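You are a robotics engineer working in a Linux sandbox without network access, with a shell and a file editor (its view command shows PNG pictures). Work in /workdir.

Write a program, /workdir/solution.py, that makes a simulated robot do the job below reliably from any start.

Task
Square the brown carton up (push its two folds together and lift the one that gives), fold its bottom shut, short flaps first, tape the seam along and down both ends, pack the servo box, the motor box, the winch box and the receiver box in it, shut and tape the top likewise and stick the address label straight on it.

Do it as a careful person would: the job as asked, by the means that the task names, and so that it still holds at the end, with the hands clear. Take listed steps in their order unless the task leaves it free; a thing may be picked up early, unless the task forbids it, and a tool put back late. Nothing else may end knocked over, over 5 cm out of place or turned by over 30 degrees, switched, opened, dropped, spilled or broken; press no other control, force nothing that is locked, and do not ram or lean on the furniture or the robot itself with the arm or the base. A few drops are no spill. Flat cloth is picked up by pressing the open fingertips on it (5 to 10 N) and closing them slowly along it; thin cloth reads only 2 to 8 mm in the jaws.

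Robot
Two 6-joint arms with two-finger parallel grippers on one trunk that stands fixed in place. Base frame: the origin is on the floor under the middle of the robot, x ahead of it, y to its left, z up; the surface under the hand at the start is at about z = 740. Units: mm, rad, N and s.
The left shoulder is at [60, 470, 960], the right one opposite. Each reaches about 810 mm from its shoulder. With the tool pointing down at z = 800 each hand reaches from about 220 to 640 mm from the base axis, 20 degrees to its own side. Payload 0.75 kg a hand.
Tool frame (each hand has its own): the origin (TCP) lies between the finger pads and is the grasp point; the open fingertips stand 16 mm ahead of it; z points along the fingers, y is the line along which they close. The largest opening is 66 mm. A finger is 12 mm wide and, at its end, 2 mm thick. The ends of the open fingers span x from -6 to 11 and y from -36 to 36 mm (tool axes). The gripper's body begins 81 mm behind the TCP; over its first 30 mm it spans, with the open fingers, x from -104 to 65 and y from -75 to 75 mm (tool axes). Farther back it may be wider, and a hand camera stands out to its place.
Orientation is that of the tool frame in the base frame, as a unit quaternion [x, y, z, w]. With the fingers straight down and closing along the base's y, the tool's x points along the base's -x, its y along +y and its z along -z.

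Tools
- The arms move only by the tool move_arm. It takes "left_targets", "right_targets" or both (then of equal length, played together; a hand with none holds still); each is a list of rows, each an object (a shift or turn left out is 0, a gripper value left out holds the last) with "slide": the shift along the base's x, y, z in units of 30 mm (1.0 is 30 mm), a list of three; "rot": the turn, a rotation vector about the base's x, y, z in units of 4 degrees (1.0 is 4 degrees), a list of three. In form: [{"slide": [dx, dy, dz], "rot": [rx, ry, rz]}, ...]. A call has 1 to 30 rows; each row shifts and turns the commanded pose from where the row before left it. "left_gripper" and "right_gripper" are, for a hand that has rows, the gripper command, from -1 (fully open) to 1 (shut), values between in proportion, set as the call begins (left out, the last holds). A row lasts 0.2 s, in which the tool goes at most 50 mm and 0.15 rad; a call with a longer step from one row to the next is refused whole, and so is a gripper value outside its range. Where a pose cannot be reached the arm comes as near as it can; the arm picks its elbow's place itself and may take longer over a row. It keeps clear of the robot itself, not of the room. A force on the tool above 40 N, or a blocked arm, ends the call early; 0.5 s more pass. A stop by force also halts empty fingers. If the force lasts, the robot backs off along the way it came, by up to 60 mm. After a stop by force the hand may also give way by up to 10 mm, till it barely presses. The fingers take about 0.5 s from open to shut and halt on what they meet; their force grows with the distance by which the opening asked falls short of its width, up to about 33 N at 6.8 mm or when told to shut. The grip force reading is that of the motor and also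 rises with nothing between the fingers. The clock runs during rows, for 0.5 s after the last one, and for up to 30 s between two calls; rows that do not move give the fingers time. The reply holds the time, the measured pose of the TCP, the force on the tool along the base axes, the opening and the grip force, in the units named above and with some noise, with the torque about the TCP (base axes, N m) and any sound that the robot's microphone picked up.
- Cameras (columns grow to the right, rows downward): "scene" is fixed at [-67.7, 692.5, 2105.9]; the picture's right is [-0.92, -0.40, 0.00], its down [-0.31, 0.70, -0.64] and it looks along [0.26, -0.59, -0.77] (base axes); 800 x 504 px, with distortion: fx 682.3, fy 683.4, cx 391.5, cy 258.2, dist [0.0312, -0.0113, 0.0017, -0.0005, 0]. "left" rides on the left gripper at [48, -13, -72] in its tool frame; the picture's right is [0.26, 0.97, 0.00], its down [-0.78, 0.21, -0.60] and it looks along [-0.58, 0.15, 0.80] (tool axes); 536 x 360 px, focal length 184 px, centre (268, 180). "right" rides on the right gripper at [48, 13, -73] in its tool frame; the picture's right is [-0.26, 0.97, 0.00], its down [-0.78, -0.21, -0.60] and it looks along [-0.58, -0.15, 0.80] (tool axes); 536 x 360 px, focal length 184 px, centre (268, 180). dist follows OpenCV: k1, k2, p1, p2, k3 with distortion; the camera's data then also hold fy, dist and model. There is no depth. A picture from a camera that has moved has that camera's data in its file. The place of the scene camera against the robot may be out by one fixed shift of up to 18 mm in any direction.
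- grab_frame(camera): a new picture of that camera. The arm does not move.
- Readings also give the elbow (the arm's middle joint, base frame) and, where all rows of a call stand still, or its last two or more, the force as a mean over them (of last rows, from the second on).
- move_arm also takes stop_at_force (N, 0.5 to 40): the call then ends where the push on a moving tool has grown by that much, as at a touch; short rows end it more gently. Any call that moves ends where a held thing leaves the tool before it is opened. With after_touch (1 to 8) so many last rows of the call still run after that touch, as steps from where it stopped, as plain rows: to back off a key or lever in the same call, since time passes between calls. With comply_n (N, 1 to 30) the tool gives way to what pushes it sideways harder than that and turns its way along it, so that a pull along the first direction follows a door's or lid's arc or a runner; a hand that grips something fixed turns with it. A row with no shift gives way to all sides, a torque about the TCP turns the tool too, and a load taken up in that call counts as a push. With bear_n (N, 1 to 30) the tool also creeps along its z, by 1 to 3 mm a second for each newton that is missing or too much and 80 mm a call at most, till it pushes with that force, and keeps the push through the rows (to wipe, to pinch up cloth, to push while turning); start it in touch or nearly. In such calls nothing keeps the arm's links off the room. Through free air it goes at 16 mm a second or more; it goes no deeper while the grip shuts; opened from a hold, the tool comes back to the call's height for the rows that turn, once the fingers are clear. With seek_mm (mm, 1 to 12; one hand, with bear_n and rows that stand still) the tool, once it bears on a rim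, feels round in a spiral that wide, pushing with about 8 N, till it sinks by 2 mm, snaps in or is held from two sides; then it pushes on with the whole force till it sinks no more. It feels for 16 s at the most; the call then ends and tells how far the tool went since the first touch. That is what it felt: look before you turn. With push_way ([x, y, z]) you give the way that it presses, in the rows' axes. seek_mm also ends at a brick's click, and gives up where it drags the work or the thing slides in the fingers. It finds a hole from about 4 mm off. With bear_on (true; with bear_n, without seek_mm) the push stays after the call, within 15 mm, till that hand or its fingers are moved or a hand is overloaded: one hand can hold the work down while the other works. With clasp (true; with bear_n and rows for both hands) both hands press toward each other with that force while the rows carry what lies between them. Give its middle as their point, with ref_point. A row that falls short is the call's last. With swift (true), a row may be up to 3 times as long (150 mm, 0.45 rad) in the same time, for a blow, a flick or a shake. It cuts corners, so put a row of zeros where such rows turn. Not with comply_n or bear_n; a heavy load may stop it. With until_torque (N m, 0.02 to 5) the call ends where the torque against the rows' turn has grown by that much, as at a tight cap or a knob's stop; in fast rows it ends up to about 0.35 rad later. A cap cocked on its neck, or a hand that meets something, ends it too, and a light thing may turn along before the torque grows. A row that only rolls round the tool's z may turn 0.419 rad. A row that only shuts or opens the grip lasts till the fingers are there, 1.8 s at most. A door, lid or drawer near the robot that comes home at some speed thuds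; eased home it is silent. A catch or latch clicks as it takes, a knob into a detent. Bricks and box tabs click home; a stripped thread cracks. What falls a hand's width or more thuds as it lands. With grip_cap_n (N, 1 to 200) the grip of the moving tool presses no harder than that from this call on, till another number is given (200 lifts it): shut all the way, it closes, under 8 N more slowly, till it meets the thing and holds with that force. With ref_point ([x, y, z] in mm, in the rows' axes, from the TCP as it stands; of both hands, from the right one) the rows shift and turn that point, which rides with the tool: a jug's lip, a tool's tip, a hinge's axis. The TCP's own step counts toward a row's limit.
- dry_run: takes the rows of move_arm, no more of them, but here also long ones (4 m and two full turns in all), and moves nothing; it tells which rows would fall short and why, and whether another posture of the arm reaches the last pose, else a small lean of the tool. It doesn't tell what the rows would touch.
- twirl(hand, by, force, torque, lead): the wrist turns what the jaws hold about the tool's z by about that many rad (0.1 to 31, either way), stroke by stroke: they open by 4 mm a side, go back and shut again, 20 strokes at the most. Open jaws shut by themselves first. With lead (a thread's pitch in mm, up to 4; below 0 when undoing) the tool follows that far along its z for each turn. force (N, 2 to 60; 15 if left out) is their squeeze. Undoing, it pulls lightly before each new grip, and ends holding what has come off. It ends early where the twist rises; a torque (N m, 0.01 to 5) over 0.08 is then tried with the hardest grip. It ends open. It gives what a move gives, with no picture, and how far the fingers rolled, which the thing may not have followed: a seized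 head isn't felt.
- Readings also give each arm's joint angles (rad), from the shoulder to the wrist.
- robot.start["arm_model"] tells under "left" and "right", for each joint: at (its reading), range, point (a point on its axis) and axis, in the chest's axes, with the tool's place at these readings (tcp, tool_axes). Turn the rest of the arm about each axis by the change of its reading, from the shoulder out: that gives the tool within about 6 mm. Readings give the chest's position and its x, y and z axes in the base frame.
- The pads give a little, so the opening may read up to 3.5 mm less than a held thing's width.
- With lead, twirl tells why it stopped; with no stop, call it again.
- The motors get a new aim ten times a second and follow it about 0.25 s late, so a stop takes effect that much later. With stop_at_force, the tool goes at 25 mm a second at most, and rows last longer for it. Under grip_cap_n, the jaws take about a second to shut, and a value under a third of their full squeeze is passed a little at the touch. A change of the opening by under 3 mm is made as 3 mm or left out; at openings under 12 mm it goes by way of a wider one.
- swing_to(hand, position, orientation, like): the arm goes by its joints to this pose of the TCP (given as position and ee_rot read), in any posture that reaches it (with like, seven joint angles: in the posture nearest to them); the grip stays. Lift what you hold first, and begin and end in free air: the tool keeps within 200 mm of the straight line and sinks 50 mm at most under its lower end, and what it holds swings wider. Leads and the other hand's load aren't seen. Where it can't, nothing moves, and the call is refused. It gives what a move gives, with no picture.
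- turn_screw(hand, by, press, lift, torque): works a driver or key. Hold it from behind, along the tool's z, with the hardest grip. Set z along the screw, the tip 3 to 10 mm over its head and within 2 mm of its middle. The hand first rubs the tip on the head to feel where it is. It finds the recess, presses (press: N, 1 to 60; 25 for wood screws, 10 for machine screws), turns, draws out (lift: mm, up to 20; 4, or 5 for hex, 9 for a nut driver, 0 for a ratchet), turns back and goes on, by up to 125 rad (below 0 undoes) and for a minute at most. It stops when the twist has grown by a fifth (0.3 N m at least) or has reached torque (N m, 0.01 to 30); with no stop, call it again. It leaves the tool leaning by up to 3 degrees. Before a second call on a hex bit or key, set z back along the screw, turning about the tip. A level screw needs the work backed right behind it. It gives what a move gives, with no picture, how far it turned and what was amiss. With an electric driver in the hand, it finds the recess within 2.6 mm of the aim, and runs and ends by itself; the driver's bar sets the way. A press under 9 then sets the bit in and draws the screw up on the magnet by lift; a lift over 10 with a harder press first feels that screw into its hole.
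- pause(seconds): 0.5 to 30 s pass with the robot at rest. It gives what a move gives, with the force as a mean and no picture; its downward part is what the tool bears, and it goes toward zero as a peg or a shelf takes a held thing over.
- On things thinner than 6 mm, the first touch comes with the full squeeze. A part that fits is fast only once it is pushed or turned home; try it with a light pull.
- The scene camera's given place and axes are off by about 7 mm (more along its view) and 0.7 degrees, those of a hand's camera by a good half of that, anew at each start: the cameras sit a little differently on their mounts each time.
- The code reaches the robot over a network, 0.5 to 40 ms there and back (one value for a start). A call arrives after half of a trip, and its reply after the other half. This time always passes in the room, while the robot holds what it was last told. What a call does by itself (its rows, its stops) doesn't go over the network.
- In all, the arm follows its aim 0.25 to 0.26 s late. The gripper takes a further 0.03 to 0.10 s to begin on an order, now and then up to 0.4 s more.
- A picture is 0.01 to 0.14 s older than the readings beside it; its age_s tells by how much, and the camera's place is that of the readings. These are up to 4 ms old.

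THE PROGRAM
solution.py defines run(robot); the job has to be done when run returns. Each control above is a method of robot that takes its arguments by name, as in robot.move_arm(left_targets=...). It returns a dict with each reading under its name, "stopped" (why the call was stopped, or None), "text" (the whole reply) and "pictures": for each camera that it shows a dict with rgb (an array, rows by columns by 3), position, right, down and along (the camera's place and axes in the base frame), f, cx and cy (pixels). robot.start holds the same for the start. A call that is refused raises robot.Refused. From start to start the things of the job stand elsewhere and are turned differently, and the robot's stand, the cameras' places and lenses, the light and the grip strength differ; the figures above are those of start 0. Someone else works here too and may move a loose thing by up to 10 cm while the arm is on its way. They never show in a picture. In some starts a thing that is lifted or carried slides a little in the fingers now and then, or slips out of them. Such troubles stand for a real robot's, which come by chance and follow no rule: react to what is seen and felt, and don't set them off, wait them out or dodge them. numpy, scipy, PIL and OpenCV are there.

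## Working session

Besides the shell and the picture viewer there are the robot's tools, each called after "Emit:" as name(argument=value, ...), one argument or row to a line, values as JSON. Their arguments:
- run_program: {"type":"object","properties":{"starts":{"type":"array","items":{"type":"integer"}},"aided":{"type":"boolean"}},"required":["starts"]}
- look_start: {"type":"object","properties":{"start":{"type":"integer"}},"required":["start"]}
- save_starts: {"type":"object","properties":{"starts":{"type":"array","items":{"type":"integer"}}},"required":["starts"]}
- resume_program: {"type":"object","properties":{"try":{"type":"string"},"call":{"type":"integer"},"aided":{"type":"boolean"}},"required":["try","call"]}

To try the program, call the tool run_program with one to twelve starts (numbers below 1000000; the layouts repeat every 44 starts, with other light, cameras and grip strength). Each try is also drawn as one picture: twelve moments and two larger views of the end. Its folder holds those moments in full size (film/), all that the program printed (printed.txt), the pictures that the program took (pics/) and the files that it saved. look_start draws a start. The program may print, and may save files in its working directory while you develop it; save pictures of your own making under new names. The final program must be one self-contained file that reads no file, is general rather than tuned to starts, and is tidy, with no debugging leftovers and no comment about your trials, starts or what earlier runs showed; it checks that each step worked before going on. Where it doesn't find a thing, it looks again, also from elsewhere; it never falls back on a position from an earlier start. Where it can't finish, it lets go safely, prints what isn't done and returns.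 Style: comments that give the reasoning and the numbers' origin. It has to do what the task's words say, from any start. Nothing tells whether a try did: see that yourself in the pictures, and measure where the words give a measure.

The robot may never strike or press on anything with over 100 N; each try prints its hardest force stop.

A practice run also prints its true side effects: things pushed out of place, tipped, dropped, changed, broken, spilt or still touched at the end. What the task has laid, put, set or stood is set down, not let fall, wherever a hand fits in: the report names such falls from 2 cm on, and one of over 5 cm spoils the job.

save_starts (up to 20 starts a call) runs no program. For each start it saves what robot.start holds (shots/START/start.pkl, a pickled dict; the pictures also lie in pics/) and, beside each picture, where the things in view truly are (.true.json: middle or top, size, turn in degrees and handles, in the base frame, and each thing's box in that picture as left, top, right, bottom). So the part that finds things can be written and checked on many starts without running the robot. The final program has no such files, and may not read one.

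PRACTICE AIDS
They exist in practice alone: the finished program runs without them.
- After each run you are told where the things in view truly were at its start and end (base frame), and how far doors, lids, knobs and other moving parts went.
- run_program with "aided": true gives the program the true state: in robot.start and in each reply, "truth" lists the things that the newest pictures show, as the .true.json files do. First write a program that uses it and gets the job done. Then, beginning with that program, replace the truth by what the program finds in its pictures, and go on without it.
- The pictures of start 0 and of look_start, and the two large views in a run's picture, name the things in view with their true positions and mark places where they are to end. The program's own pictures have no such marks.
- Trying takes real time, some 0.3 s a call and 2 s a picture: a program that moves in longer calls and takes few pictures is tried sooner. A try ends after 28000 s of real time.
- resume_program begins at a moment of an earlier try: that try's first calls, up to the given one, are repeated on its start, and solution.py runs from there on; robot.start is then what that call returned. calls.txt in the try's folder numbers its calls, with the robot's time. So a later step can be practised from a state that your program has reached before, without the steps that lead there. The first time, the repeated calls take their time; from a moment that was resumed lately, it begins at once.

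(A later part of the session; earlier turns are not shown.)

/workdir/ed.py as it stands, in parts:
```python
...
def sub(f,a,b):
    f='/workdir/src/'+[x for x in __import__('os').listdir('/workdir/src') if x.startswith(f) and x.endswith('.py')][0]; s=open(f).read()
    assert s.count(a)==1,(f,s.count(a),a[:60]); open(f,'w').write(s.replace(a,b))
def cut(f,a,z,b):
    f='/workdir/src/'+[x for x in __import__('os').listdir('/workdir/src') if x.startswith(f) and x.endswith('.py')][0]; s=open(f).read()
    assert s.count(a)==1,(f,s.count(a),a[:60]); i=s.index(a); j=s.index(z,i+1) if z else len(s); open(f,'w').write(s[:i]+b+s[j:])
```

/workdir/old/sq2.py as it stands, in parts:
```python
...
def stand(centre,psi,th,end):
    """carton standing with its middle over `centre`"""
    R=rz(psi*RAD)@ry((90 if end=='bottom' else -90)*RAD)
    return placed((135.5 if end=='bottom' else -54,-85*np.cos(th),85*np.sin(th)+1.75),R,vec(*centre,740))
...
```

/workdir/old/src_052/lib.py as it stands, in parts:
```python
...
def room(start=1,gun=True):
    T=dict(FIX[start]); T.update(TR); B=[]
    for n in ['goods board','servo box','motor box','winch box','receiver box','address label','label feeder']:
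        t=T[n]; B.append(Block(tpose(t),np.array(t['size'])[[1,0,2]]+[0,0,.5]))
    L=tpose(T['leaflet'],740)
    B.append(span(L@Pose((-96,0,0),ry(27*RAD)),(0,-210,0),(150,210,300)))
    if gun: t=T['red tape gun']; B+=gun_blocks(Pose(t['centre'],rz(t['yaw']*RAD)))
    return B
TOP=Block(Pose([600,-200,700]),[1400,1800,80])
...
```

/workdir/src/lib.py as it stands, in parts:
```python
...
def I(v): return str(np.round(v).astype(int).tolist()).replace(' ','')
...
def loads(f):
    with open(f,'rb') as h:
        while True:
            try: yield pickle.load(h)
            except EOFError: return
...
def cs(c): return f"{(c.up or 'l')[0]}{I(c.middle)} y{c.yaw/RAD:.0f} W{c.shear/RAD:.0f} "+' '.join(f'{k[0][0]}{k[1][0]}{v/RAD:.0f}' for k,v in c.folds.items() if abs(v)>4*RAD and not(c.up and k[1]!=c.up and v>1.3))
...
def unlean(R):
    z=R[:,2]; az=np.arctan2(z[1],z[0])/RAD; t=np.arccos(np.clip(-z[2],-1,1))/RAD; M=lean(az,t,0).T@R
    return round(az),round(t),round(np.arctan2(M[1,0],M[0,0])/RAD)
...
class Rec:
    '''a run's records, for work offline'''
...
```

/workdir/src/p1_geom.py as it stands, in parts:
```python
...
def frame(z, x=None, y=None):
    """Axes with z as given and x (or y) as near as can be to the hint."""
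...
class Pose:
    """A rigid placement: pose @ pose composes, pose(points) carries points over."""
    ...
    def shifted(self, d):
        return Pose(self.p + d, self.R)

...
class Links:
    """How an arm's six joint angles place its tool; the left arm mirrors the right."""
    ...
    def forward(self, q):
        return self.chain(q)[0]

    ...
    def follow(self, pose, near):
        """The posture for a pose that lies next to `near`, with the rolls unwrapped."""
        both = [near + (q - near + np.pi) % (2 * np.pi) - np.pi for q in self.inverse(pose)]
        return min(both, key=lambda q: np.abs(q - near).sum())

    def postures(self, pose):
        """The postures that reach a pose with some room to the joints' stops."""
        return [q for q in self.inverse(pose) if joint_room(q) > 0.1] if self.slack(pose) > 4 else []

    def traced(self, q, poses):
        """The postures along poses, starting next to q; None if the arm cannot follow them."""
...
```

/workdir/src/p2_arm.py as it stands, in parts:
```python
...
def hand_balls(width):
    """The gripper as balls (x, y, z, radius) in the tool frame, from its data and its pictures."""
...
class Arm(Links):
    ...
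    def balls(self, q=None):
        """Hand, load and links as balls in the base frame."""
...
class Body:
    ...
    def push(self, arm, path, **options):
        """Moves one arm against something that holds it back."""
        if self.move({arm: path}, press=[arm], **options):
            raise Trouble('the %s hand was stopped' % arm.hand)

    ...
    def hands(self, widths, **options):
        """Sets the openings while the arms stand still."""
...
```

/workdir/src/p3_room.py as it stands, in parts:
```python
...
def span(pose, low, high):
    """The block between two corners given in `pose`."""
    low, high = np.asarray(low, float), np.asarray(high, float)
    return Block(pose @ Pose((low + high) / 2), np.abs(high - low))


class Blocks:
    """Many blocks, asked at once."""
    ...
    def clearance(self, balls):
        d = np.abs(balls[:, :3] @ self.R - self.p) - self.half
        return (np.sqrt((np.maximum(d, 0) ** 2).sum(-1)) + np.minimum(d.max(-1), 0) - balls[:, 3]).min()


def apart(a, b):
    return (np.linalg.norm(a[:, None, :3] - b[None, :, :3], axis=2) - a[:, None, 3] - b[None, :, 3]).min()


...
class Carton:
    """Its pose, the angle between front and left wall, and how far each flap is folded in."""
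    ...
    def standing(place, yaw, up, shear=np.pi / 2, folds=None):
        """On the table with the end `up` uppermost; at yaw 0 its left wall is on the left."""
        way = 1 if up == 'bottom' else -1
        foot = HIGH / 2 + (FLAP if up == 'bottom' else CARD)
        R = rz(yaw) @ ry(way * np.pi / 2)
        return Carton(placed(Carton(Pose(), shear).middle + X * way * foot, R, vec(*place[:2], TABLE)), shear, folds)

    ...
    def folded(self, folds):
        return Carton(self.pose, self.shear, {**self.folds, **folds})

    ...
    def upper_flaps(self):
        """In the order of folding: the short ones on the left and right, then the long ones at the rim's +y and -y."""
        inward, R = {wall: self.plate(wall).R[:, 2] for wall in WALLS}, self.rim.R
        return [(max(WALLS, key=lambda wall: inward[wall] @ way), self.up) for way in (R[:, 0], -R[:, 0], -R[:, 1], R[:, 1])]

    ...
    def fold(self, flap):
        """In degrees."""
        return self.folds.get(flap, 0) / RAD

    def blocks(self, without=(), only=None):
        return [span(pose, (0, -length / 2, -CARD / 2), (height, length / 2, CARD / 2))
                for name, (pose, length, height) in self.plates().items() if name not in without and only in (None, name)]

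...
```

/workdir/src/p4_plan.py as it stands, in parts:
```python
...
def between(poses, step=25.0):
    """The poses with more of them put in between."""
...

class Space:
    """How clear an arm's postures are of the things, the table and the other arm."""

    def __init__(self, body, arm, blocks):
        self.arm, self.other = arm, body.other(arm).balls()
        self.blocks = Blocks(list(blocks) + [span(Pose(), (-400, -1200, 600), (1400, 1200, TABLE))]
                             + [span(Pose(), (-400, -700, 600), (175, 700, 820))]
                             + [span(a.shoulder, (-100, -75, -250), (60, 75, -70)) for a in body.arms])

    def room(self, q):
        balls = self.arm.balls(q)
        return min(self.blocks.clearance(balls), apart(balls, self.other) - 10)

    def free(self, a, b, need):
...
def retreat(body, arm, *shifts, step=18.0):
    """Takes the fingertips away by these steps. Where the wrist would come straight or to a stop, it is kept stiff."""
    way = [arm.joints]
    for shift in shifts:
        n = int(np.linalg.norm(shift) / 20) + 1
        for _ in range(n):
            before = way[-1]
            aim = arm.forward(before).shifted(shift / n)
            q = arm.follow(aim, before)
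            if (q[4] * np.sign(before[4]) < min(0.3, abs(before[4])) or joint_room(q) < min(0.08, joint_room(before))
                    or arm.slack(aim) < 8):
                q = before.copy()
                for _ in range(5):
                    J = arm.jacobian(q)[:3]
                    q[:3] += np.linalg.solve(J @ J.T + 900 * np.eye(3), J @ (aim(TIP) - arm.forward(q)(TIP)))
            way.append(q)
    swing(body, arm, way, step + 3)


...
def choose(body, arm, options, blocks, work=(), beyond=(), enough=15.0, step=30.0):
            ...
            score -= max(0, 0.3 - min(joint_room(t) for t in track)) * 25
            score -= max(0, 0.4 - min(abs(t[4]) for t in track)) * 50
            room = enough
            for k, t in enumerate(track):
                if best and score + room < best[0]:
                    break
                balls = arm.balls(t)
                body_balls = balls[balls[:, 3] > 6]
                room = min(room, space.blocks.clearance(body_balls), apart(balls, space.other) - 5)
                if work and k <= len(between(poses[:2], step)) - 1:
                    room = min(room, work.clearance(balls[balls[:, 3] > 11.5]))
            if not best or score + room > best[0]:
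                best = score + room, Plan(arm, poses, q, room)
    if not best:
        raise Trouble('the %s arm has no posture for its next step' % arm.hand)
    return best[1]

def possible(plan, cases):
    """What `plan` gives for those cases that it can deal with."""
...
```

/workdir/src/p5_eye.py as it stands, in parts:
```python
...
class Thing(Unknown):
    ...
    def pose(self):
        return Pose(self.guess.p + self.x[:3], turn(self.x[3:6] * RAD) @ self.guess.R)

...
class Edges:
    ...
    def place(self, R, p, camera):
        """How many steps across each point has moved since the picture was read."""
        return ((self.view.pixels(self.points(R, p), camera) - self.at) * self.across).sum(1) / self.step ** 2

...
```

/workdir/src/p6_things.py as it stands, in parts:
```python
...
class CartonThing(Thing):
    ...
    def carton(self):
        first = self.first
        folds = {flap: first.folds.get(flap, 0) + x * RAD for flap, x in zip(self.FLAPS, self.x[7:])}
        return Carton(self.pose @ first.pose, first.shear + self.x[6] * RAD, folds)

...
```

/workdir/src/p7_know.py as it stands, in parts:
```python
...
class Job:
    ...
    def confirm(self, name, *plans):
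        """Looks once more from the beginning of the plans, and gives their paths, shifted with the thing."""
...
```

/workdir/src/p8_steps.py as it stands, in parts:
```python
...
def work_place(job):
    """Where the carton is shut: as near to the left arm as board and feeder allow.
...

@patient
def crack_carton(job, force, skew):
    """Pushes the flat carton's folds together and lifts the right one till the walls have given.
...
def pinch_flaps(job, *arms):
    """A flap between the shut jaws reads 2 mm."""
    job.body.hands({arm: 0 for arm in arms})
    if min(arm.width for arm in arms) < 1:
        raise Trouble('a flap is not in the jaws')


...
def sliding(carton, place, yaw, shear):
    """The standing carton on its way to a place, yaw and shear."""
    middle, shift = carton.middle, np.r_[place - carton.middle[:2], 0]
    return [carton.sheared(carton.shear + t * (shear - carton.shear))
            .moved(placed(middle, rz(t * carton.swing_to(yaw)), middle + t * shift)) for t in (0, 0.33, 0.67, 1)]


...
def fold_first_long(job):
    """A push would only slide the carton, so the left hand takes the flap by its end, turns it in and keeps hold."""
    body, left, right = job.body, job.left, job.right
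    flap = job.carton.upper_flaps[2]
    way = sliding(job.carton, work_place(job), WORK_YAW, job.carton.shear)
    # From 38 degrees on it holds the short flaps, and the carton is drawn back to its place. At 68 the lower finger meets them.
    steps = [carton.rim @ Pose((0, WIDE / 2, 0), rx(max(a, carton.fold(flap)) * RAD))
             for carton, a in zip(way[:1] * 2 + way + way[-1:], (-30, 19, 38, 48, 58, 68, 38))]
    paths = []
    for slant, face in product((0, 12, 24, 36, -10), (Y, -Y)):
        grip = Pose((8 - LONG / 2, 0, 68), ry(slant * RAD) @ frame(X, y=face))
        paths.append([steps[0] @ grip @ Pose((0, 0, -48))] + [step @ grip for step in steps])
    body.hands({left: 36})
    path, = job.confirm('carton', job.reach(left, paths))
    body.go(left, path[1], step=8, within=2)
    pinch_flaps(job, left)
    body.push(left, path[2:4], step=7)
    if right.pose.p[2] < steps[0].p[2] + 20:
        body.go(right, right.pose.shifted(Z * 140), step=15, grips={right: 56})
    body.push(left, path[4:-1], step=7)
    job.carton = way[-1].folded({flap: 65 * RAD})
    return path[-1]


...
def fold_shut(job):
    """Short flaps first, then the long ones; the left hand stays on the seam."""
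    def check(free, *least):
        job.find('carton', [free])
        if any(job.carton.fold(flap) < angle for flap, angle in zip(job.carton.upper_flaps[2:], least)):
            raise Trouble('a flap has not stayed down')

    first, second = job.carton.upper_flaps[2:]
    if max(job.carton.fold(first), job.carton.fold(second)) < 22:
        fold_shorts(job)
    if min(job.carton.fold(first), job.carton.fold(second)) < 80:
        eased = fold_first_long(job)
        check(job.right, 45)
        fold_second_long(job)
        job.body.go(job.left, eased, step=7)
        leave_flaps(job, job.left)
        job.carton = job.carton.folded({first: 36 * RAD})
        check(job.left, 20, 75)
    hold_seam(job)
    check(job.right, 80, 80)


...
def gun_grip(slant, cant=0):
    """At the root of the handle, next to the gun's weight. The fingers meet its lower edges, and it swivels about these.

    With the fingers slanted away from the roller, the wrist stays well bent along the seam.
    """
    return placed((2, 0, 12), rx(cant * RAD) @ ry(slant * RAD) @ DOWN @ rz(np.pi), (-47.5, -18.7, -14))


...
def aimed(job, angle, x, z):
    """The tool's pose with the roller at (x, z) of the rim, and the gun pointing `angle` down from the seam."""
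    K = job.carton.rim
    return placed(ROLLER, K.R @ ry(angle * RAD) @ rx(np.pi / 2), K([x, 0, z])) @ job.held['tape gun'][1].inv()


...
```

```bash
cd /workdir && cat t20.py; python lg.py 104/4 640 670; cat > t26.py <<'E'
import sys; sys.path.insert(0,'src')
from lib import *
def gap(arm,q):
    b=hand_balls(2); p=arm.told.forward(q-arm.offset)(b[:,:3]); d=np.column_stack([p[:,0]-176,p[:,2]-835])
    c=np.linalg.norm(np.maximum(d,0),axis=1)+np.minimum(d.max(1),0)-b[:,3]; return c.min()
for run in sys.argv[1:]:
  cks=[r for r in Rec(run).all if r[0]=='ck' and r[2]=='fold_first_long']
  for ck in cks:
    job=pickle.loads(ck[3])
    if job.carton.up!='top': continue
    flap = job.carton.upper_flaps[2]; left=job.left; left.width=2
    way = sliding(job.carton, work_place(job), WORK_YAW, job.carton.shear); print(run,ck[1],cs(job.carton),work_place(job))
    steps = [carton.rim @ Pose((0, WIDE / 2, 0), rx(max(a, carton.fold(flap)) * RAD)) for carton, a in zip(way[:1] * 2 + way + way[-1:], (-30, 19, 38, 48, 58, 68, 38))]
    for slant, face in product((-10,-5,0,6,12,24,36), (Y, -Y)):
        grip = Pose((8 - LONG / 2, 0, 68), ry(slant * RAD) @ frame(X, y=face))
        path=[steps[0] @ grip @ Pose((0, 0, -48))] + [step @ grip for step in steps]
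        for q in left.postures(path[0]):
            tr=left.traced(q,between(path))
            if not tr: continue
            qs=[q]
            for p in path[1:]: qs.append(left.follow(p,qs[-1]))
            B=Blocks(job.room())
            print(slant,int(face[1]),'gap',I(np.array([gap(left,q) for q in qs])),'room',round(min(B.clearance(left.balls(q)) for q in tr)),'q5',round(min(abs(q[4]) for q in tr),2),'jr',round(min(map(joint_room,tr)),2),'slack',round(min(map(left.slack,path))))
    break
E
python t26.py 104/4 104/5
```

```text
# all options of the plans made by a step at a checkpoint
import sys; sys.path.insert(0,'src'); from lib import *
import lib
run,n,step=sys.argv[1:4]; R=Rec(run)
job=pickle.loads([r for r in R.all if r[0]=='ck' and r[1]==int(n)][-1][3])
print(cs(job.carton),[ (a.hand,I(a.pose.p),a.joints.round(1)) for a in job.body.arms])
job.body.hands=lambda *a,**k:None
class Stop(Exception): pass
def plan(arm,options,keep=None,work=None,**more):
    for o in options:
        out=[]
        for q in arm.inverse(o[0]):
            tr=arm.traced(q,between(o,30))
            out.append(f"q{q.round(1)} "+('no' if not tr else 'jr%.2f q5min%.2f'%(min(map(joint_room,tr)),min(abs(t[4]) for t in tr))))
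        try: p=Job.plan(job,arm,[o],keep,work,**more); s='room %.0f q5 %.1f'%(p.room,p.posture[4])
        except Trouble: s='-'
        if s!='-':
            tr=arm.traced(p.posture,between(o,30)); sp=Space(job.body,arm,job.room()); W=job.carton.blocks() if work is None else work
            B=[arm.balls(t) for t in tr]; n0=len(between(o[:2],30))
            s+=' things %.0f other %.0f work %.0f'%(min(sp.blocks.clearance(b[b[:,3]>6]) for b in B),min(apart(b,sp.other)-5 for b in B),min(Blocks(W).clearance(b[b[:,3]>11.5]) for b in B[:n0]) if W else 99)
            k=np.argmin([apart(b,sp.other) for b in B]); d=np.linalg.norm(B[k][:,None,:3]-sp.other[None,:,:3],axis=2)-B[k][:,None,3]-sp.other[None,:,3]; i,j=np.unravel_index(d.argmin(),d.shape)
            s+=f' at {k}/{len(B)} mine{I(arm.forward(tr[k]).local(B[k][i,:3]))} theirs{I(job.body.other(arm).pose.local(sp.other[j,:3]))}'
            out=[]
        print(arm.hand,unlean(o[0].R),'slack %.0f'%min(map(arm.slack,o)),s,*out,sep=' | ')
    raise Stop
job.plan=plan
try: getattr(lib,step)(job)
except Stop: pass
##### 104_start4
641 fold_first_long
     left room 3 (-40, 100, -4) slack 206 q5 -1.5
     left room 1 (-40, 100, -4) slack 206 q5 -1.5
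Once more, as a flap has not stayed down.
104/4 641 t[351,-134,794] y49 W88 lt77 rt88 [ 352. -140.]
-10 1 gap [3,11,9,3,-6,-6,-11,1] room 70 q5 1.25 jr 0.31 slack 206
-10 -1 gap [-4,11,9,4,-3,-5,-10,4] room 33 q5 1.25 jr 0.39 slack 206
-5 1 gap [23,28,21,5,-8,-10,-8,0] room 77 q5 1.22 jr 0.43 slack 199
-5 -1 gap [-7,28,25,8,-3,-7,-5,4] room 46 q5 1.22 jr 0.43 slack 199
0 1 gap [25,45,26,3,-4,-14,-12,-1] room 81 q5 1.16 jr 0.43 slack 190
0 -1 gap [-7,26,27,8,1,-10,-9,5] room 54 q5 1.16 jr 0.43 slack 190
6 1 gap [38,64,39,12,0,-11,-12,10] room 85 q5 1.02 jr 0.13 slack 178
6 1 gap [33,59,34,6,-5,-16,-16,4] room 85 q5 1.02 jr 0.43 slack 178
6 -1 gap [-5,27,24,12,0,-11,-12,10] room 63 q5 1.02 jr 0.43 slack 178
6 -1 gap [-10,23,20,6,-5,-16,-16,4] room 63 q5 1.02 jr 0.13 slack 178
12 1 gap [50,67,47,17,2,-6,-15,16] room 91 q5 0.86 jr 0.2 slack 163
12 1 gap [44,61,42,12,-4,-10,-19,12] room 91 q5 0.86 jr 0.42 slack 163
12 -1 gap [8,27,26,17,2,-6,-15,15] room 72 q5 0.86 jr 0.42 slack 163
12 -1 gap [4,22,21,12,-4,-10,-19,12] room 72 q5 0.86 jr 0.2 slack 163
24 1 gap [76,78,64,31,12,-7,-17,30] room 104 q5 0.56 jr 0.38 slack 130
24 1 gap [71,72,60,28,9,-11,-21,28] room 104 q5 0.56 jr 0.38 slack 130
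24 -1 gap [42,39,33,24,12,-7,-17,20] room 90 q5 0.56 jr 0.38 slack 130
24 -1 gap [40,34,28,21,9,-11,-21,16] room 90 q5 0.56 jr 0.38 slack 130
36 1 gap [104,93,77,44,23,2,-15,44] room 120 q5 0.33 jr 0.31 slack 93
36 1 gap [101,89,74,42,21,0,-18,43] room 120 q5 0.33 jr 0.31 slack 93
36 -1 gap [79,60,50,37,23,2,-15,35] room 112 q5 0.33 jr 0.31 slack 93
36 -1 gap [79,58,47,34,21,0,-18,32] room 112 q5 0.33 jr 0.31 slack 93
104/5 585 t[353,-210,794] y49 W90 lt77 rt84 [ 352. -210.]
-10 1 gap [7,16,14,9,5,0,-5,9] room 57 q5 1.1 jr 0.16 slack 140
-10 1 gap [7,16,14,9,5,0,-5,9] room 57 q5 1.1 jr 0.31 slack 140
-10 -1 gap [3,16,14,9,5,0,-5,9] room 36 q5 1.1 jr 0.31 slack 140
-10 -1 gap [4,16,14,9,5,0,-5,9] room 36 q5 1.1 jr 0.16 slack 140
-5 1 gap [28,33,30,18,7,0,0,12] room 64 q5 1.08 jr 0.19 slack 132
-5 1 gap [28,33,30,20,9,2,1,13] room 64 q5 1.08 jr 0.31 slack 132
-5 -1 gap [-3,33,30,18,7,0,0,12] room 46 q5 1.08 jr 0.31 slack 132
-5 -1 gap [-2,33,30,20,9,2,1,13] room 46 q5 1.08 jr 0.19 slack 132
0 1 gap [36,50,41,17,9,-4,-4,11] room 71 q5 1.03 jr 0.23 slack 123
0 1 gap [38,50,43,19,11,-2,-3,13] room 71 q5 1.03 jr 0.3 slack 123
0 -1 gap [-4,29,29,17,9,-4,-4,11] room 54 q5 1.03 jr 0.3 slack 123
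0 -1 gap [-3,30,30,19,11,-2,-3,13] room 54 q5 1.03 jr 0.23 slack 123
6 1 gap [42,69,47,18,5,-6,-9,14] room 80 q5 0.9 jr 0.29 slack 110
6 1 gap [44,70,49,20,7,-4,-7,16] room 80 q5 0.9 jr 0.29 slack 110
6 -1 gap [-4,28,24,18,5,-6,-9,11] room 65 q5 0.9 jr 0.29 slack 110
6 -1 gap [-2,30,26,20,7,-4,-7,12] room 65 q5 0.9 jr 0.29 slack 110
12 1 gap [52,70,55,23,5,-3,-12,20] room 86 q5 0.77 jr 0.27 slack 95
12 1 gap [53,72,56,24,7,-2,-11,21] room 86 q5 0.77 jr 0.27 slack 95
12 -1 gap [10,27,23,19,5,-3,-12,11] room 76 q5 0.77 jr 0.27 slack 95
12 -1 gap [11,28,24,20,7,-2,-11,12] room 76 q5 0.77 jr 0.27 slack 95
24 1 gap [77,79,64,35,14,-6,-16,34] room 99 q5 0.53 jr 0.19 slack 61
24 1 gap [78,81,65,36,15,-5,-15,35] room 99 q5 0.53 jr 0.19 slack 61
24 -1 gap [46,39,29,20,12,-6,-16,13] room 96 q5 0.53 jr 0.19 slack 61
24 -1 gap [46,41,30,20,13,-5,-15,14] room 96 q5 0.53 jr 0.19 slack 61
```

```bash
cd /workdir && cat > t27.py <<'E'
import sys; sys.path.insert(0,'src')
from lib import *
arm=Arm('right'); held=gun_grip(SLANT).inv()
class J: pass
for up in ('top','bottom'):
  for y in (-140,-175,-210,-245,-276):
    out=[]
    for x in (352,365,378,390,405,425):
        j=J(); j.carton=Carton.standing((x,y),WORK_YAW,up); j.held={'tape gun':(arm,held)}
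        way=[aimed(j,*s) for s in ((130, END + 45, -66), (130, END + 28, -66), (130, END, TOP), (86, 100, TOP),(86, -END, TOP), (30, -END, 0), (30, -END, -45),(60,-END,-31),(55,-END-40,40),(75,-END-40,110))]
        best=None
        for q in arm.postures(way[0]):
            tr=arm.traced(q,between(way))
            if tr and q[4]<0: best='q5 %.2f jr %.2f sl %3.0f'%(min(abs(t[4]) for t in tr),min(map(joint_room,tr)),min(map(arm.slack,way)))
        out.append(best or '-'*23)
    print(up[0],y,*out,sep=' | ')
E
python t27.py; cat mk.sh; cat mk.py 2>/dev/null | head -80
```

```text
t | -140 | q5 0.90 jr 0.27 sl 187 | q5 0.88 jr 0.31 sl 175 | q5 0.86 jr 0.35 sl 162 | q5 0.84 jr 0.36 sl 150 | q5 0.82 jr 0.33 sl 135 | q5 0.80 jr 0.29 sl 116
t | -175 | q5 0.90 jr 0.26 sl 185 | q5 0.88 jr 0.31 sl 173 | q5 0.86 jr 0.35 sl 160 | q5 0.84 jr 0.36 sl 148 | q5 0.82 jr 0.33 sl 134 | q5 0.80 jr 0.28 sl 114
t | -210 | q5 0.89 jr 0.25 sl 180 | q5 0.86 jr 0.30 sl 168 | q5 0.84 jr 0.34 sl 155 | q5 0.82 jr 0.35 sl 144 | q5 0.80 jr 0.32 sl 129 | q5 0.79 jr 0.27 sl 110
t | -245 | q5 0.86 jr 0.24 sl 173 | q5 0.83 jr 0.25 sl 160 | q5 0.80 jr 0.26 sl 148 | q5 0.79 jr 0.26 sl 137 | q5 0.77 jr 0.27 sl 122 | q5 0.76 jr 0.26 sl 103
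t | -276 | q5 0.81 jr 0.17 sl 164 | q5 0.77 jr 0.17 sl 152 | q5 0.75 jr 0.17 sl 139 | q5 0.74 jr 0.17 sl 128 | q5 0.73 jr 0.18 sl 114 | q5 0.73 jr 0.19 sl  95
b | -140 | q5 0.69 jr 0.27 sl 197 | q5 0.66 jr 0.31 sl 184 | q5 0.63 jr 0.35 sl 171 | q5 0.61 jr 0.39 sl 159 | q5 0.58 jr 0.43 sl 144 | q5 0.54 jr 0.47 sl 124
b | -175 | q5 0.68 jr 0.26 sl 195 | q5 0.64 jr 0.31 sl 182 | q5 0.61 jr 0.35 sl 169 | q5 0.58 jr 0.39 sl 157 | q5 0.56 jr 0.44 sl 142 | q5 0.52 jr 0.47 sl 122
b | -210 | q5 0.65 jr 0.25 sl 190 | q5 0.61 jr 0.30 sl 177 | q5 0.58 jr 0.35 sl 164 | q5 0.55 jr 0.40 sl 152 | q5 0.52 jr 0.46 sl 138 | q5 0.49 jr 0.46 sl 118
b | -245 | q5 0.61 jr 0.24 sl 182 | q5 0.56 jr 0.30 sl 169 | q5 0.52 jr 0.36 sl 157 | q5 0.49 jr 0.41 sl 145 | q5 0.47 jr 0.48 sl 131 | q5 0.45 jr 0.44 sl 111
b | -276 | q5 0.55 jr 0.23 sl 173 | q5 0.50 jr 0.29 sl 160 | q5 0.46 jr 0.36 sl 148 | q5 0.43 jr 0.38 sl 137 | q5 0.41 jr 0.40 sl 122 | q5 0.40 jr 0.42 sl 103
# mk.sh first,last starts... : the mock on two cores, only what is odd
st=$1; shift; f(){ ST=$st python mock.py "$@" 2>&1 | awk '/^[0-9]+ t[0-9]+ /{step=$3; next} /^ *[0-9]+ (track|hunt)|^Once|^The label|room 0 .*q5 -|room [5-9] .*slack ([2-9][0-9]|1[0-9][0-9]|[2-9][0-9][0-9])|arms 1[01] apart/{next} {gsub(/  +/," "); sub(/!![0-9]+ [a-z_]+:/,"!!"); l=(/DONE|FAILED/ ? $0 : "   " step ":" $0); if(l!=p) print l; p=l}'; }
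h=$(($#/2)); f "${@:1:h}" > /tmp/a & f "${@:h+1}" > /tmp/b; wait; cat /tmp/a /tmp/b | cut -c1-130
```

```bash
cd /workdir && cat ed.py; cat > t25.py <<'E'
import sys,glob; sys.path.insert(0,'src')
from lib import *
def gap(tool,w):
    b=hand_balls(round(w)); p=tool(b[:,:3]); d=np.column_stack([p[:,0]-176,p[:,2]-835])
    c=np.linalg.norm(np.maximum(d,0),axis=1)+np.minimum(d.max(1),0)-b[:,3]; return round(c.min())
A={h:Links(h) for h in SIDE}
for d in sorted(sum((glob.glob(f'runs/{p}*') for p in sys.argv[1:]),[])):
    worst={}
    for r in loads(d+'/rec.pkl'):
        if r[0]=='call':
            for h in SIDE:
                if h+'_targets' in r[2]:
                    g=gap(A[h].forward(r[4][h][2]),r[3][h+'_gripper_width']); k=(h[0],[x for x in r[5] if x[0] not in('shut_and_tape','fold_shut')][:1] and [x for x in r[5] if x[0] not in('shut_and_tape','fold_shut')][0][0] or '')
                    if g<worst.get(k,(15,))[0]: worst[k]=g,r[1]
    print(d[5:],*[f'{k[0]}:{k[1]} {v[0]}@{v[1]}' for k,v in worst.items()])
E
python t25.py 102 103 104
```

```text
# sub(file, old, new): exact, unique replacement; between(file, start, end, new): replace from start up to (not including) end
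def sub(f,a,b):
    f='/workdir/src/'+[x for x in __import__('os').listdir('/workdir/src') if x.startswith(f) and x.endswith('.py')][0]; s=open(f).read()
    assert s.count(a)==1,(f,s.count(a),a[:60]); open(f,'w').write(s.replace(a,b))
def cut(f,a,z,b):
    f='/workdir/src/'+[x for x in __import__('os').listdir('/workdir/src') if x.startswith(f) and x.endswith('.py')][0]; s=open(f).read()
    assert s.count(a)==1,(f,s.count(a),a[:60]); i=s.index(a); j=s.index(z,i+1) if z else len(s); open(f,'w').write(s[:i]+b+s[j:])
102_start0
102_start11
102_start16
102_start17
103_start16
103_start19 l:fold_first_long 13@644
103_start2 l:fold_first_long 7@752 l: 7@762 l:leave_flaps 5@792 l:hold_seam 6@796
103_start6
104_start1 l:pack_box 13@438 r:pack_box 6@657 r: 8@632
104_start4 l:fold_first_long -6@802 l: -13@810
104_start5 l:fold_first_long 2@587 l: 11@618 l:leave_flaps 6@620 l:hold_seam 7@624
104_start7
```

```bash
cd /workdir && cp -r src old/src_105 && python - <<'E'
from ed import *
sub('p4','''        self.blocks = Blocks(list(blocks) + [span(Pose(), (-400, -1200, 600), (1400, 1200, TABLE))]
                             + [span(Pose(), (-400, -700, 600), (175, 700, 820))]
''','''        self.blocks = Blocks(list(blocks) + [span(Pose(), (-400, -1200, 600), (1400, 1200, TABLE)), STAND]
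''')
sub('p4','''class Space:
    """How clear''','''STAND = span(Pose(), (-400, -700, 600), (175, 700, 820))
GUARDED = Blocks([span(Pose(), (-400, -700, 600), (176, 700, 835))])


def off_guard(arm, q):
    """How clear the hand is of the zone round the stand in which the robot halts it, as dry_run tells.

    That goes by the readings, and takes hold from 2 mm before; the halt is silent, so it counts double.
    """
    balls = hand_balls(round(arm.width))
    return 2 * (GUARDED.clearance(np.column_stack([arm.told.forward(q - arm.offset)(balls[:, :3]), balls[:, 3]])) - 4)


class Space:
    """How clear''')
sub('p4','''        return min(self.blocks.clearance(balls), apart(balls, self.other) - 10)
''','''        return min(self.blocks.clearance(balls), apart(balls, self.other) - 10, off_guard(self.arm, q))
''')
sub('p4','''apart(balls, space.other) - 5)''','''apart(balls, space.other) - 5, off_guard(arm, t))''')
sub('p4','''            aim = arm.forward(before).shifted(shift / n)
            q = arm.follow(aim, before)
''','''            aim = arm.forward(before).shifted(shift / n)
            aim = next((aim.shifted(Z * up) for up in range(0, 60, 5) if off_guard(arm, arm.follow(aim.shifted(Z * up), before)) > 4), aim)
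            q = arm.follow(aim, before)
''')
sub('p4','''    """Takes the fingertips away by these steps. Where the wrist would come straight or to a stop, it is kept stiff."""''',
'''    """Takes the fingertips away by these steps, rising over the stand. A wrist that would come straight or to a stop is kept stiff."""''')
cut('p8','''    # From 38 degrees on it holds the short flaps''','''@patient
def fold_second_long''','''
    def plans(most):
        steps = [carton.rim @ Pose((0, WIDE / 2, 0), rx(max(a, carton.fold(flap)) * RAD))
                 for carton, a in zip(way[:1] * 2 + way + way[-1:], (-30, 19, *np.linspace(38, most, 4), 0.56 * most))]
        grips = [Pose((8 - LONG / 2, 0, 68), ry(slant * RAD) @ frame(X, y=face)) for slant in (0, 12, 24, 36) for face in (Y, -Y)]
        return job.plan(left, [[steps[0] @ grip @ Pose((0, 0, -48))] + [step @ grip for step in steps] for grip in grips]), most

    # From 38 degrees on it holds the short flaps, and the carton is drawn back to its place. At 68 the lower
    # finger meets them; next to the stand the hand cannot go that far.
    body.hands({left: 36})
    plan, most = max(possible(plans, (68, 58, 50, 44)), key=lambda found: min(found[0].room, 2))
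    path, = job.confirm('carton', job.enter(plan))
    body.go(left, path[1], step=8, within=2)
    pinch_flaps(job, left)
    body.push(left, path[2:4], step=7)
    if right.pose.p[2] < job.carton.rim.p[2] + 20:
        body.go(right, right.pose.shifted(Z * 140), step=15, grips={right: 56})
    body.push(left, path[4:-1], step=7)
    job.carton = way[-1].folded({flap: (most - 3) * RAD})
    return path[-1]


''')
sub('p8','''        check(job.right, 45)
''','''        check(job.right, 33)
''')
sub('p8','''        job.carton = job.carton.folded({first: 36 * RAD})
        check(job.left, 20, 75)
''','''        job.carton = job.carton.folded({first: 0.55 * job.carton.folds[first]})
        check(job.left, 0, 75)
''')
E
cat > t28.py <<'E'
import sys,glob; sys.path.insert(0,'src')
from lib import *
import lib
class Stop(Exception): pass
for run in sys.argv[1:]:
  seen=set()
  for ck in [r for r in Rec(run).all if r[0]=='ck' and r[2]=='fold_first_long']:
    job=pickle.loads(ck[3])
    if job.carton.up in seen: continue
    seen.add(job.carton.up); job.left.width=36
    job.body.hands=lambda *a,**k:None
    def enter(p):
        a=job.carton.rim.inv()@p.path[-2]; print(run,ck[1],cs(job.carton),'room',round(p.room),unlean(p.path[0].R),'fold',round(np.degrees(np.arctan2(abs(a.R[2,1]),abs(a.R[1,1])))),'q5',p.posture[4].round(2)); raise Stop
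    job.enter=enter
    try: fold_first_long(job)
    except Stop: pass
E
python t28.py 104/4 104/5 104/1 104/7 103/2 103/19 103/6 102/0 102/11 102/17; python lg.py 104/7 215 300
```

```text
104/4 186 b[346,-134,876] y53 W90 fb-4 lb83 bb-7 rb86 room 15 (-42, 54, 171) fold 68 q5 0.5
104/4 641 t[351,-134,794] y49 W88 lt77 rt88 room 15 (-44, 54, 175) fold 50 q5 0.37
104/5 198 b[336,-208,876] y52 W88 lb94 bb-8 rb87 room 15 (-40, 78, 172) fold 68 q5 0.78
104/5 585 t[353,-210,794] y49 W90 lt77 rt84 room 15 (-42, 54, 177) fold 50 q5 0.45
104/1 184 b[345,-164,876] y54 W90 lb81 bb-6 rb89 room 15 (-40, 54, 172) fold 68 q5 0.58
104/7 169 b[423,-154,876] y53 W91 lb87 bb-4 rb88 room 15 (-40, 54, 175) fold 68 q5 0.45
103/2 182 b[379,-163,876] y56 W88 lb92 bb-5 rb84 room 15 (-34, 90, 175) fold 68 q5 1.08
103/2 700 t[388,-162,794] y-130 W89 lt88 rt77 room 15 (-40, 66, -179) fold 68 q5 0.56
103/19 203 b[410,-212,876] y54 W87 lb84 bb-5 rb85 room 15 (-38, 66, 175) fold 68 q5 0.53
103/19 632 t[424,-207,794] y50 W90 lt80 rt85 room 15 (-41, 78, 179) fold 68 q5 0.74
103/6 182 b[420,-134,876] y51 W92 lb84 bb-5 rb85 room 15 (-40, 78, 175) fold 68 q5 0.65
103/6 826 t[427,-139,794] y50 W88 lt79 rt85 room 15 (-41, 66, 179) fold 68 q5 0.48
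##### 104_start7
223 run_tape
 230 slr 200/79%/1.9 b[425,-149,876] y56 W88 fb81 lb88 bb88 rb86 | err[0,2,-1] y0 W-1 fb=90
>>234 r 239 r 242 r 243 r
  !!245 run_tape: Trouble('the roller has jammed') line [580]
Once more, as the roller has jammed.
>>246 r
246 put_gun_back
 248 gun sr 172/73%/2.6! [435,-146,1112] y24 held[62,-17,-1][-1,5,1] | err[3,2,3] y-89
     right room 0 (73, 60, -84) slack 158 q5 -1.5
>>249 snap
     right room 0 (70, 58, -86) slack 166 q5 -1.5
 272 s 150/93%/3.2 b[424,-150,876] y55 W88 fb78 lb88 bb85 rb86 | err[-1,0,-1] y1 W0 fb=90
 275 sr 239/95%/1.6 b[426,-150,876] y55 W89 fb78 lb88 bb82 rb86 | err[1,0,-1] y0 W0 fb=90 bb=90
275 check_tape; 291 hold_seam
```

```bash
cd /workdir && cat t10.py lg.py; python t10.py 104/7:230:247; python t10.py 104/5:255:290; python lg.py 104/7 275 700 | cut -c1-170
```

```text
# roller path in the rim frame for calls a..b, by the joints and the last held estimate
import sys; sys.path.insert(0,'src'); from lib import *
for spec in sys.argv[1:]:
    run,a,b=spec.split(':'); R=Rec(run); a,b=int(a),int(b)
    r=[r for r in R.seen if r[1]<a][-1]; job=pickle.loads(r[5]); K=job.carton.rim; h=job.held['tape gun'][1]; print(spec,'held',I(h.p),I(turn_of(h.R@gun_grip(0).R)/RAD))
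    for r in R.all:
        if r[0]=='call' and a<=r[1]<=b and 'right_targets' in r[2]:
            _,n,arg,rep,H,st=r
            def d(P): G=K.inv()@P@h; return I(G(ROLLER)),round(np.arctan2(-G.R[2,0],G.R[0,0])/RAD)
            print(n,len(arg['right_targets']),arg.get('bear_n',''),'goal',*d(H['right'][3]),'got',*d(H['right'][4]),'F',I(K.R.T@rep['right_wrist_force']),'w%.1f'%rep['right_gripper_width'],'L',I(K.local(H['left'][4](TIP))),*[l for l in rep['text'].split('\n') if l.startswith(('heard','stopped'))])
# lg.py run [from [to]] [-a]: the log without the uneventful lines
import sys,re,glob
a=[x for x in sys.argv[1:] if x!='-a']; every='-a' in sys.argv
lo,hi=(list(map(int,a[1:]))+[0,10**6][len(a)-1:])[:2]
for f in sorted(glob.glob('/workdir/runs/'+(a[0].replace('/','_start') if '/' in a[0] else a[0]+'_*')+'/log.txt')):
    out=[]; n=0; last=None; print('#####',f.split('/')[-2])
    for l in open(f):
        l=l.rstrip(); m=re.match(r'[ =>!]*(\d+)',l); n=int(m[1]) if m else n
        if not lo<=n<=hi or not l: continue
        if l.startswith('gauge'):
            e=[abs(int(v)) for x in re.findall(r'err\[(.*?)\]',l) for v in x.split(',')]; out.append(l[:16]+' maxerr %d'%max(e or [0])); continue
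        if re.match(r' +\d+ (track|hunt)',l):
            e=re.search(r'err\[(.*?)\] y(\S+)(?: W(\S+))?(.*)',l)
            big=e and (max(abs(int(v)) for v in e[1].split(','))>4 or abs(float(e[2]))>2 or abs(float(e[3] or 0))>3 or 'TILT' in e[4] or re.search(r'[fb][tb]=',e[4]))
            key=(l.split()[2],re.sub(r'\d+s$','',l.split('|')[-1]))
            if not every and (not(big or '!' in l or ' hunt ' in l) or key==last): continue
            last=key; l=' '+re.sub(r' +',' ',l.replace('track ','').replace('carton ','').replace('-0 ','0 ').replace('TILT','T')).strip()
        elif re.match(r'\d+ t\d+ ',l):
            l=re.sub(r' t\d+ ',' ',l).strip()
            if out and re.match(r'\d+ [a-z_]+',out[-1]) and len(out[-1])<150: out[-1]+='; '+l; continue
        elif l.startswith('=='): l=' '.join(l.split()[:4])
        elif 'heard' in l:
            l=l.strip().replace('heard: ','').replace(', ','').replace('rip','r')
            if out and out[-1].startswith('>>') and 'stopped' not in out[-1]: out[-1]+=' '+l[2:]; continue
        elif 'stopped' in l: l=re.sub(r'; the comm.*?( L\[|$)',r'\1',l.strip())
        out.append(l[:170])
    print('\n'.join(out))
104/7:230:247 held [46,-19,-12] [0,12,0]
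231 5  goal [141,-20,-69] 129 got [141,-22,-71] 130 F [13,9,-10] w21.8 L [-94,-4,5]
232 1  goal [141,-20,-69] 129 got [141,-21,-68] 129 F [4,0,-12] w21.8 L [-94,-4,5]
233 10 5 goal [138,-20,-69] 129 got [132,-23,-68] 128 F [16,7,-10] w22.6 L [-95,-5,5]
234 18 5 goal [138,-18,1] 129 got [111,-17,4] 126 F [13,7,-9] w24.7 L [-95,-5,5] heard: rip
235 3  goal [129,-17,4] 126 got [117,-16,19] 127 F [-10,-7,-3] w24.4 L [-95,-5,5]
236 4  goal [141,-20,16] 119 got [139,-21,13] 120 F [1,1,-11] w22.1 L [-94,-5,4]
237 1  goal [141,-20,16] 119 got [143,-20,16] 119 F [13,8,-7] w22.1 L [-94,-5,4]
238 21  goal [108,-20,17] 85 got [112,-22,23] 85 F [12,8,-5] w22.6 L [-94,-5,4]
239 1  goal [108,-20,17] 85 got [113,-20,21] 84 F [6,3,5] w22.6 L [-94,-5,4] heard: rip
240 1  goal [108,-20,17] 85 got [113,-20,21] 84 F [5,0,5] w22.6 L [-94,-5,5]
241 1  goal [108,-20,17] 85 got [110,-20,18] 85 F [-4,-7,1] w23.1 L [-94,-5,4]
242 7 5.5 goal [108,-20,14] 85 got [104,-23,-4] 86 F [5,2,1] w24.2 L [-94,-5,5] heard: rip
243 6 5.5 goal [68,-18,14] 85 got [73,-21,-21] 85 F [15,8,-5] w27.3 L [-94,-5,5] heard: rip
244 7 5.5 goal [23,-17,14] 85 got [40,-19,-34] 83 F [15,6,0] w34.3 L [-94,-5,5]
245 6 5.5 goal [-17,-19,14] 85 got [9,-18,-50] 81 F [18,7,2] w44.5 L [-94,-6,5]
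246 8  goal [9,-18,70] 81 got [-38,-21,59] 88 F [0,1,-11] w21.8 L [-94,-5,5] heard: rip
##### 104_start7
 275 sr 239/95%/1.6 b[426,-150,876] y55 W89 fb78 lb88 bb82 rb86 | err[1,0,-1] y0 W0 fb=90 bb=90
275 check_tape; 291 hold_seam; 302 take_gun
     right room 0 (24, 13, -161) slack 122 q5 -0.7
 319 gun slr 218/73%/2.2! [537,-559,945] y-21 held[47,-17,-5][1,7,1] | err[-2,2,-1] y1
319 run_tape
>>330 r 334 r 339 r 340 r 341 r 349 rr 350 r 356 snap
375 put_gun_back
 377 gun sr 145/54%/3.0! [291,-66,1185] y-36 held[47,-17,-6][0,7,1] | err[1,-5,15] y-8
     right room 0 (76, 59, -82) slack 149 q5 -1.6
     right room 0 (51, 59, -95) slack 197 q5 -1.2
396 check_tape; 415 hold_seam; 426 take_gun
     right room 0 (24, 13, -161) slack 124 q5 -0.7
441 run_tape
>>448 stopped in row 5 (right hand): the force on the tool passed its limit at 40 N (the readings are L[-1,2,4] R[-14,0,-1]
!!448 run_tape: Trouble('the right hand was stopped or lost its hold') line [569]
Once more, as the right hand was stopped or lost its hold.
449 put_gun_back
 452 gun slr 224/72%/2.0! [676,-313,1002] y152 held[47,-17,-6][0,7,0] | err[1,-1,3] y1
     right room 0 (75, 59, -82) slack 151 q5 -1.5
     right room 0 (72, 58, -84) slack 161 q5 -1.5
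476 hold_seam; 489 take_gun
     right room 0 (25, 13, -161) slack 132 q5 -0.7
 507 gun slr 231/74%/2.1! [526,-561,946] y-21 held[47,-17,-4][0,6,1] | err[-1,2,0] y0
507 run_tape
>>513 stopped in row 4 (right hand): the force on the tool passed its limit at 40 N (the readings are L[-4,7,0] R[-14,1,-2]
!!513 run_tape: Trouble('the right hand was stopped or lost its hold') line [569]
Once more, as the right hand was stopped or lost its hold.
514 put_gun_back
 517 gun slr 220/75%/2.1! [695,-331,1001] y152 held[47,-17,-5][-1,8,1] | err[2,0,2] y2
     right room 0 (76, 60, -82) slack 148 q5 -1.6
 523 gun slr 235/72%/2.1! [524,-560,951] y-23 held[47,-17,-4][0,6,1] | err[-1,2,0] y-0
     right room 0 (74, 59, -83) slack 154 q5 -1.5
540 slide_shut [425,-160]; 558 hold_seam; 572 take_gun
     right room 0 (25, 13, -161) slack 133 q5 -0.7
 586 gun slr 220/74%/2.3! [529,-560,944] y-19 held[50,-18,-4][0,4,1] | err[-1,1,1] y-0
586 run_tape
>>601 r 607 r 608 r 609 r 617 rr 618 r 625 snap
646 put_gun_back
 648 gun sr 143/82%/2.5 [290,-71,1171] y-30 held[63,-12,-5][0,4,6] | err[0,-3,2] y-6
     right room 0 (72, 58, -89) slack 161 q5 -1.5
 656 gun slr 218/68%/2.7! [540,-515,923] y30 held[50,-16,52][-2,-54,3] | err[0,1,0] y-0
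     right room 0 (9, 71, -116) slack 209 q5 -0.8
672 check_tape
 675 l 110/68%/2.0! b[442,-172,876] y58 W88 fb90 lb90 bb90 rb90 | err[-3,-1,-1] y1 W-0
691 hold_seamTraceback (most recent call last):
  File "/workdir/t10.py", line 5, in <module>
    r=[r for r in R.seen if r[1]<a][-1]; job=pickle.loads(r[5]); K=job.carton.rim; h=job.held['tape gun'][1]; print(spec,'held',I(h.p),I(turn_of(h.R@gun_grip(0).R)/RAD))
                                                                                     ~~~~~~~~^^^^^^^^^^^^
KeyError: 'tape gun'
```

```bash
cd /workdir && python lg.py 104/7 195 250 -a | cut -c1-170; python t10.py 104/7:231:247 | cut -c1-120 | head -8; python vw.py 104/7:230:1; cat vw.py
```

```text
##### 104_start7
 196 slr 323/93%/1.4 b[425,-147,876] y56 W89 fb90 lb88 bb35 rb87 | err[-2,0,-1] y0 W0
196 hold_seam
 202 slr 320/93%/1.6 b[426,-146,876] y56 W90 fb90 lb89 bb35 rb86 | err[-2,1,-1] y0 W1
 209 slr 276/91%/1.4 b[424,-150,876] y56 W88 fb85 lb88 bb89 rb86 | err[-1,1,0] y0 W-1
209 take_gun
     right room 0 (25, 13, -161) slack 134 q5 -0.7
 215 gun slr 233/88%/1.3 [525,-550,769] y7 | err[-1,1,0] y-0
 223 gun sr 175/78%/2.3 [524,-557,943] y-20 held[46,-18,-4][0,6,1] | err[-1,2,1] y0
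223 run_tape
 230 slr 200/79%/1.9 b[425,-149,876] y56 W88 fb81 lb88 bb88 rb86 | err[0,2,-1] y0 W-1 fb=90
 230 gun slr 181/82%/2.3 [682,-325,936] y147 held[45,-18,-4][-1,6,1] | err[4,0,2] y1
>>234 r 239 r 242 r 243 r
  !!245 run_tape: Trouble('the roller has jammed') line [580]
Once more, as the roller has jammed.
>>246 r
246 put_gun_back
 248 gun sr 172/73%/2.6! [435,-146,1112] y24 held[62,-17,-1][-1,5,1] | err[3,2,3] y-89
     right room 0 (73, 60, -84) slack 158 q5 -1.5
>>249 snap
104/7:231:247 held [46,-18,-4] [0,6,1]
231 5  goal [139,2,-67] 130 got [139,1,-69] 130 F [13,9,-10] w21.8 L [-94,-5,5]
232 1  goal [139,2,-67] 130 got [138,1,-66] 130 F [4,0,-12] w21.8 L [-94,-5,5]
233 10 5 goal [136,2,-67] 130 got [130,0,-66] 129 F [16,7,-10] w22.6 L [-95,-6,5]
234 18 5 goal [136,5,3] 130 got [109,6,6] 127 F [13,7,-9] w24.7 L [-95,-6,5] heard: rip
235 3  goal [127,6,6] 127 got [115,6,21] 128 F [-10,-7,-3] w24.4 L [-95,-6,5]
236 4  goal [139,2,18] 120 got [136,1,15] 121 F [1,1,-11] w22.1 L [-95,-6,4]
237 1  goal [139,2,18] 120 got [140,2,17] 120 F [13,8,-7] w22.1 L [-95,-6,4]
# vw.py run:call[:k] ... [raw] : the views of a track record with the fitted model
import sys; sys.path.insert(0,'src'); from lib import *
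ims=[]; raw='raw' in sys.argv; cams=[a[1:] for a in sys.argv if a[0]=='+']
for a in [a for a in sys.argv[1:] if ':' in a]:
    run,n,*k=a.split(':'); R=Rec(run); job,name,views=R.at(int(n),int(k[0]) if k else 0)
    m=job.track(name,views,8,True); thing=job.guess(name,8); things=job.things(name)+[thing]
    for v in views:
        if cams and v.name[0] not in cams[0]: continue
        if raw:
            im=R.shot(v.call)[1]['rgb'][:,:,::-1].copy()
            if v.name=='scene':
                c=v.pixels(job.pose(name).p).astype(int); x=int(np.clip(c[0]-134,0,532)); y=int(np.clip(c[1]-90,0,324)); im=cv2.resize(im[y:y+180,x:x+268],None,fx=2,fy=2,interpolation=cv2.INTER_CUBIC)
            cv2.putText(im,f'{run} {v.call} {v.name}',(4,14),0,.5,(0,255,255)); ims.append(im)
        else: ims.append(draw(v,things,[thing],2 if v.name=='scene' else 1,crop=(536,360),tag=f'{run} {v.call} {v.name} {m.part:.2f}'))
sheet(ims,3 if len(ims)!=4 else 2)
```

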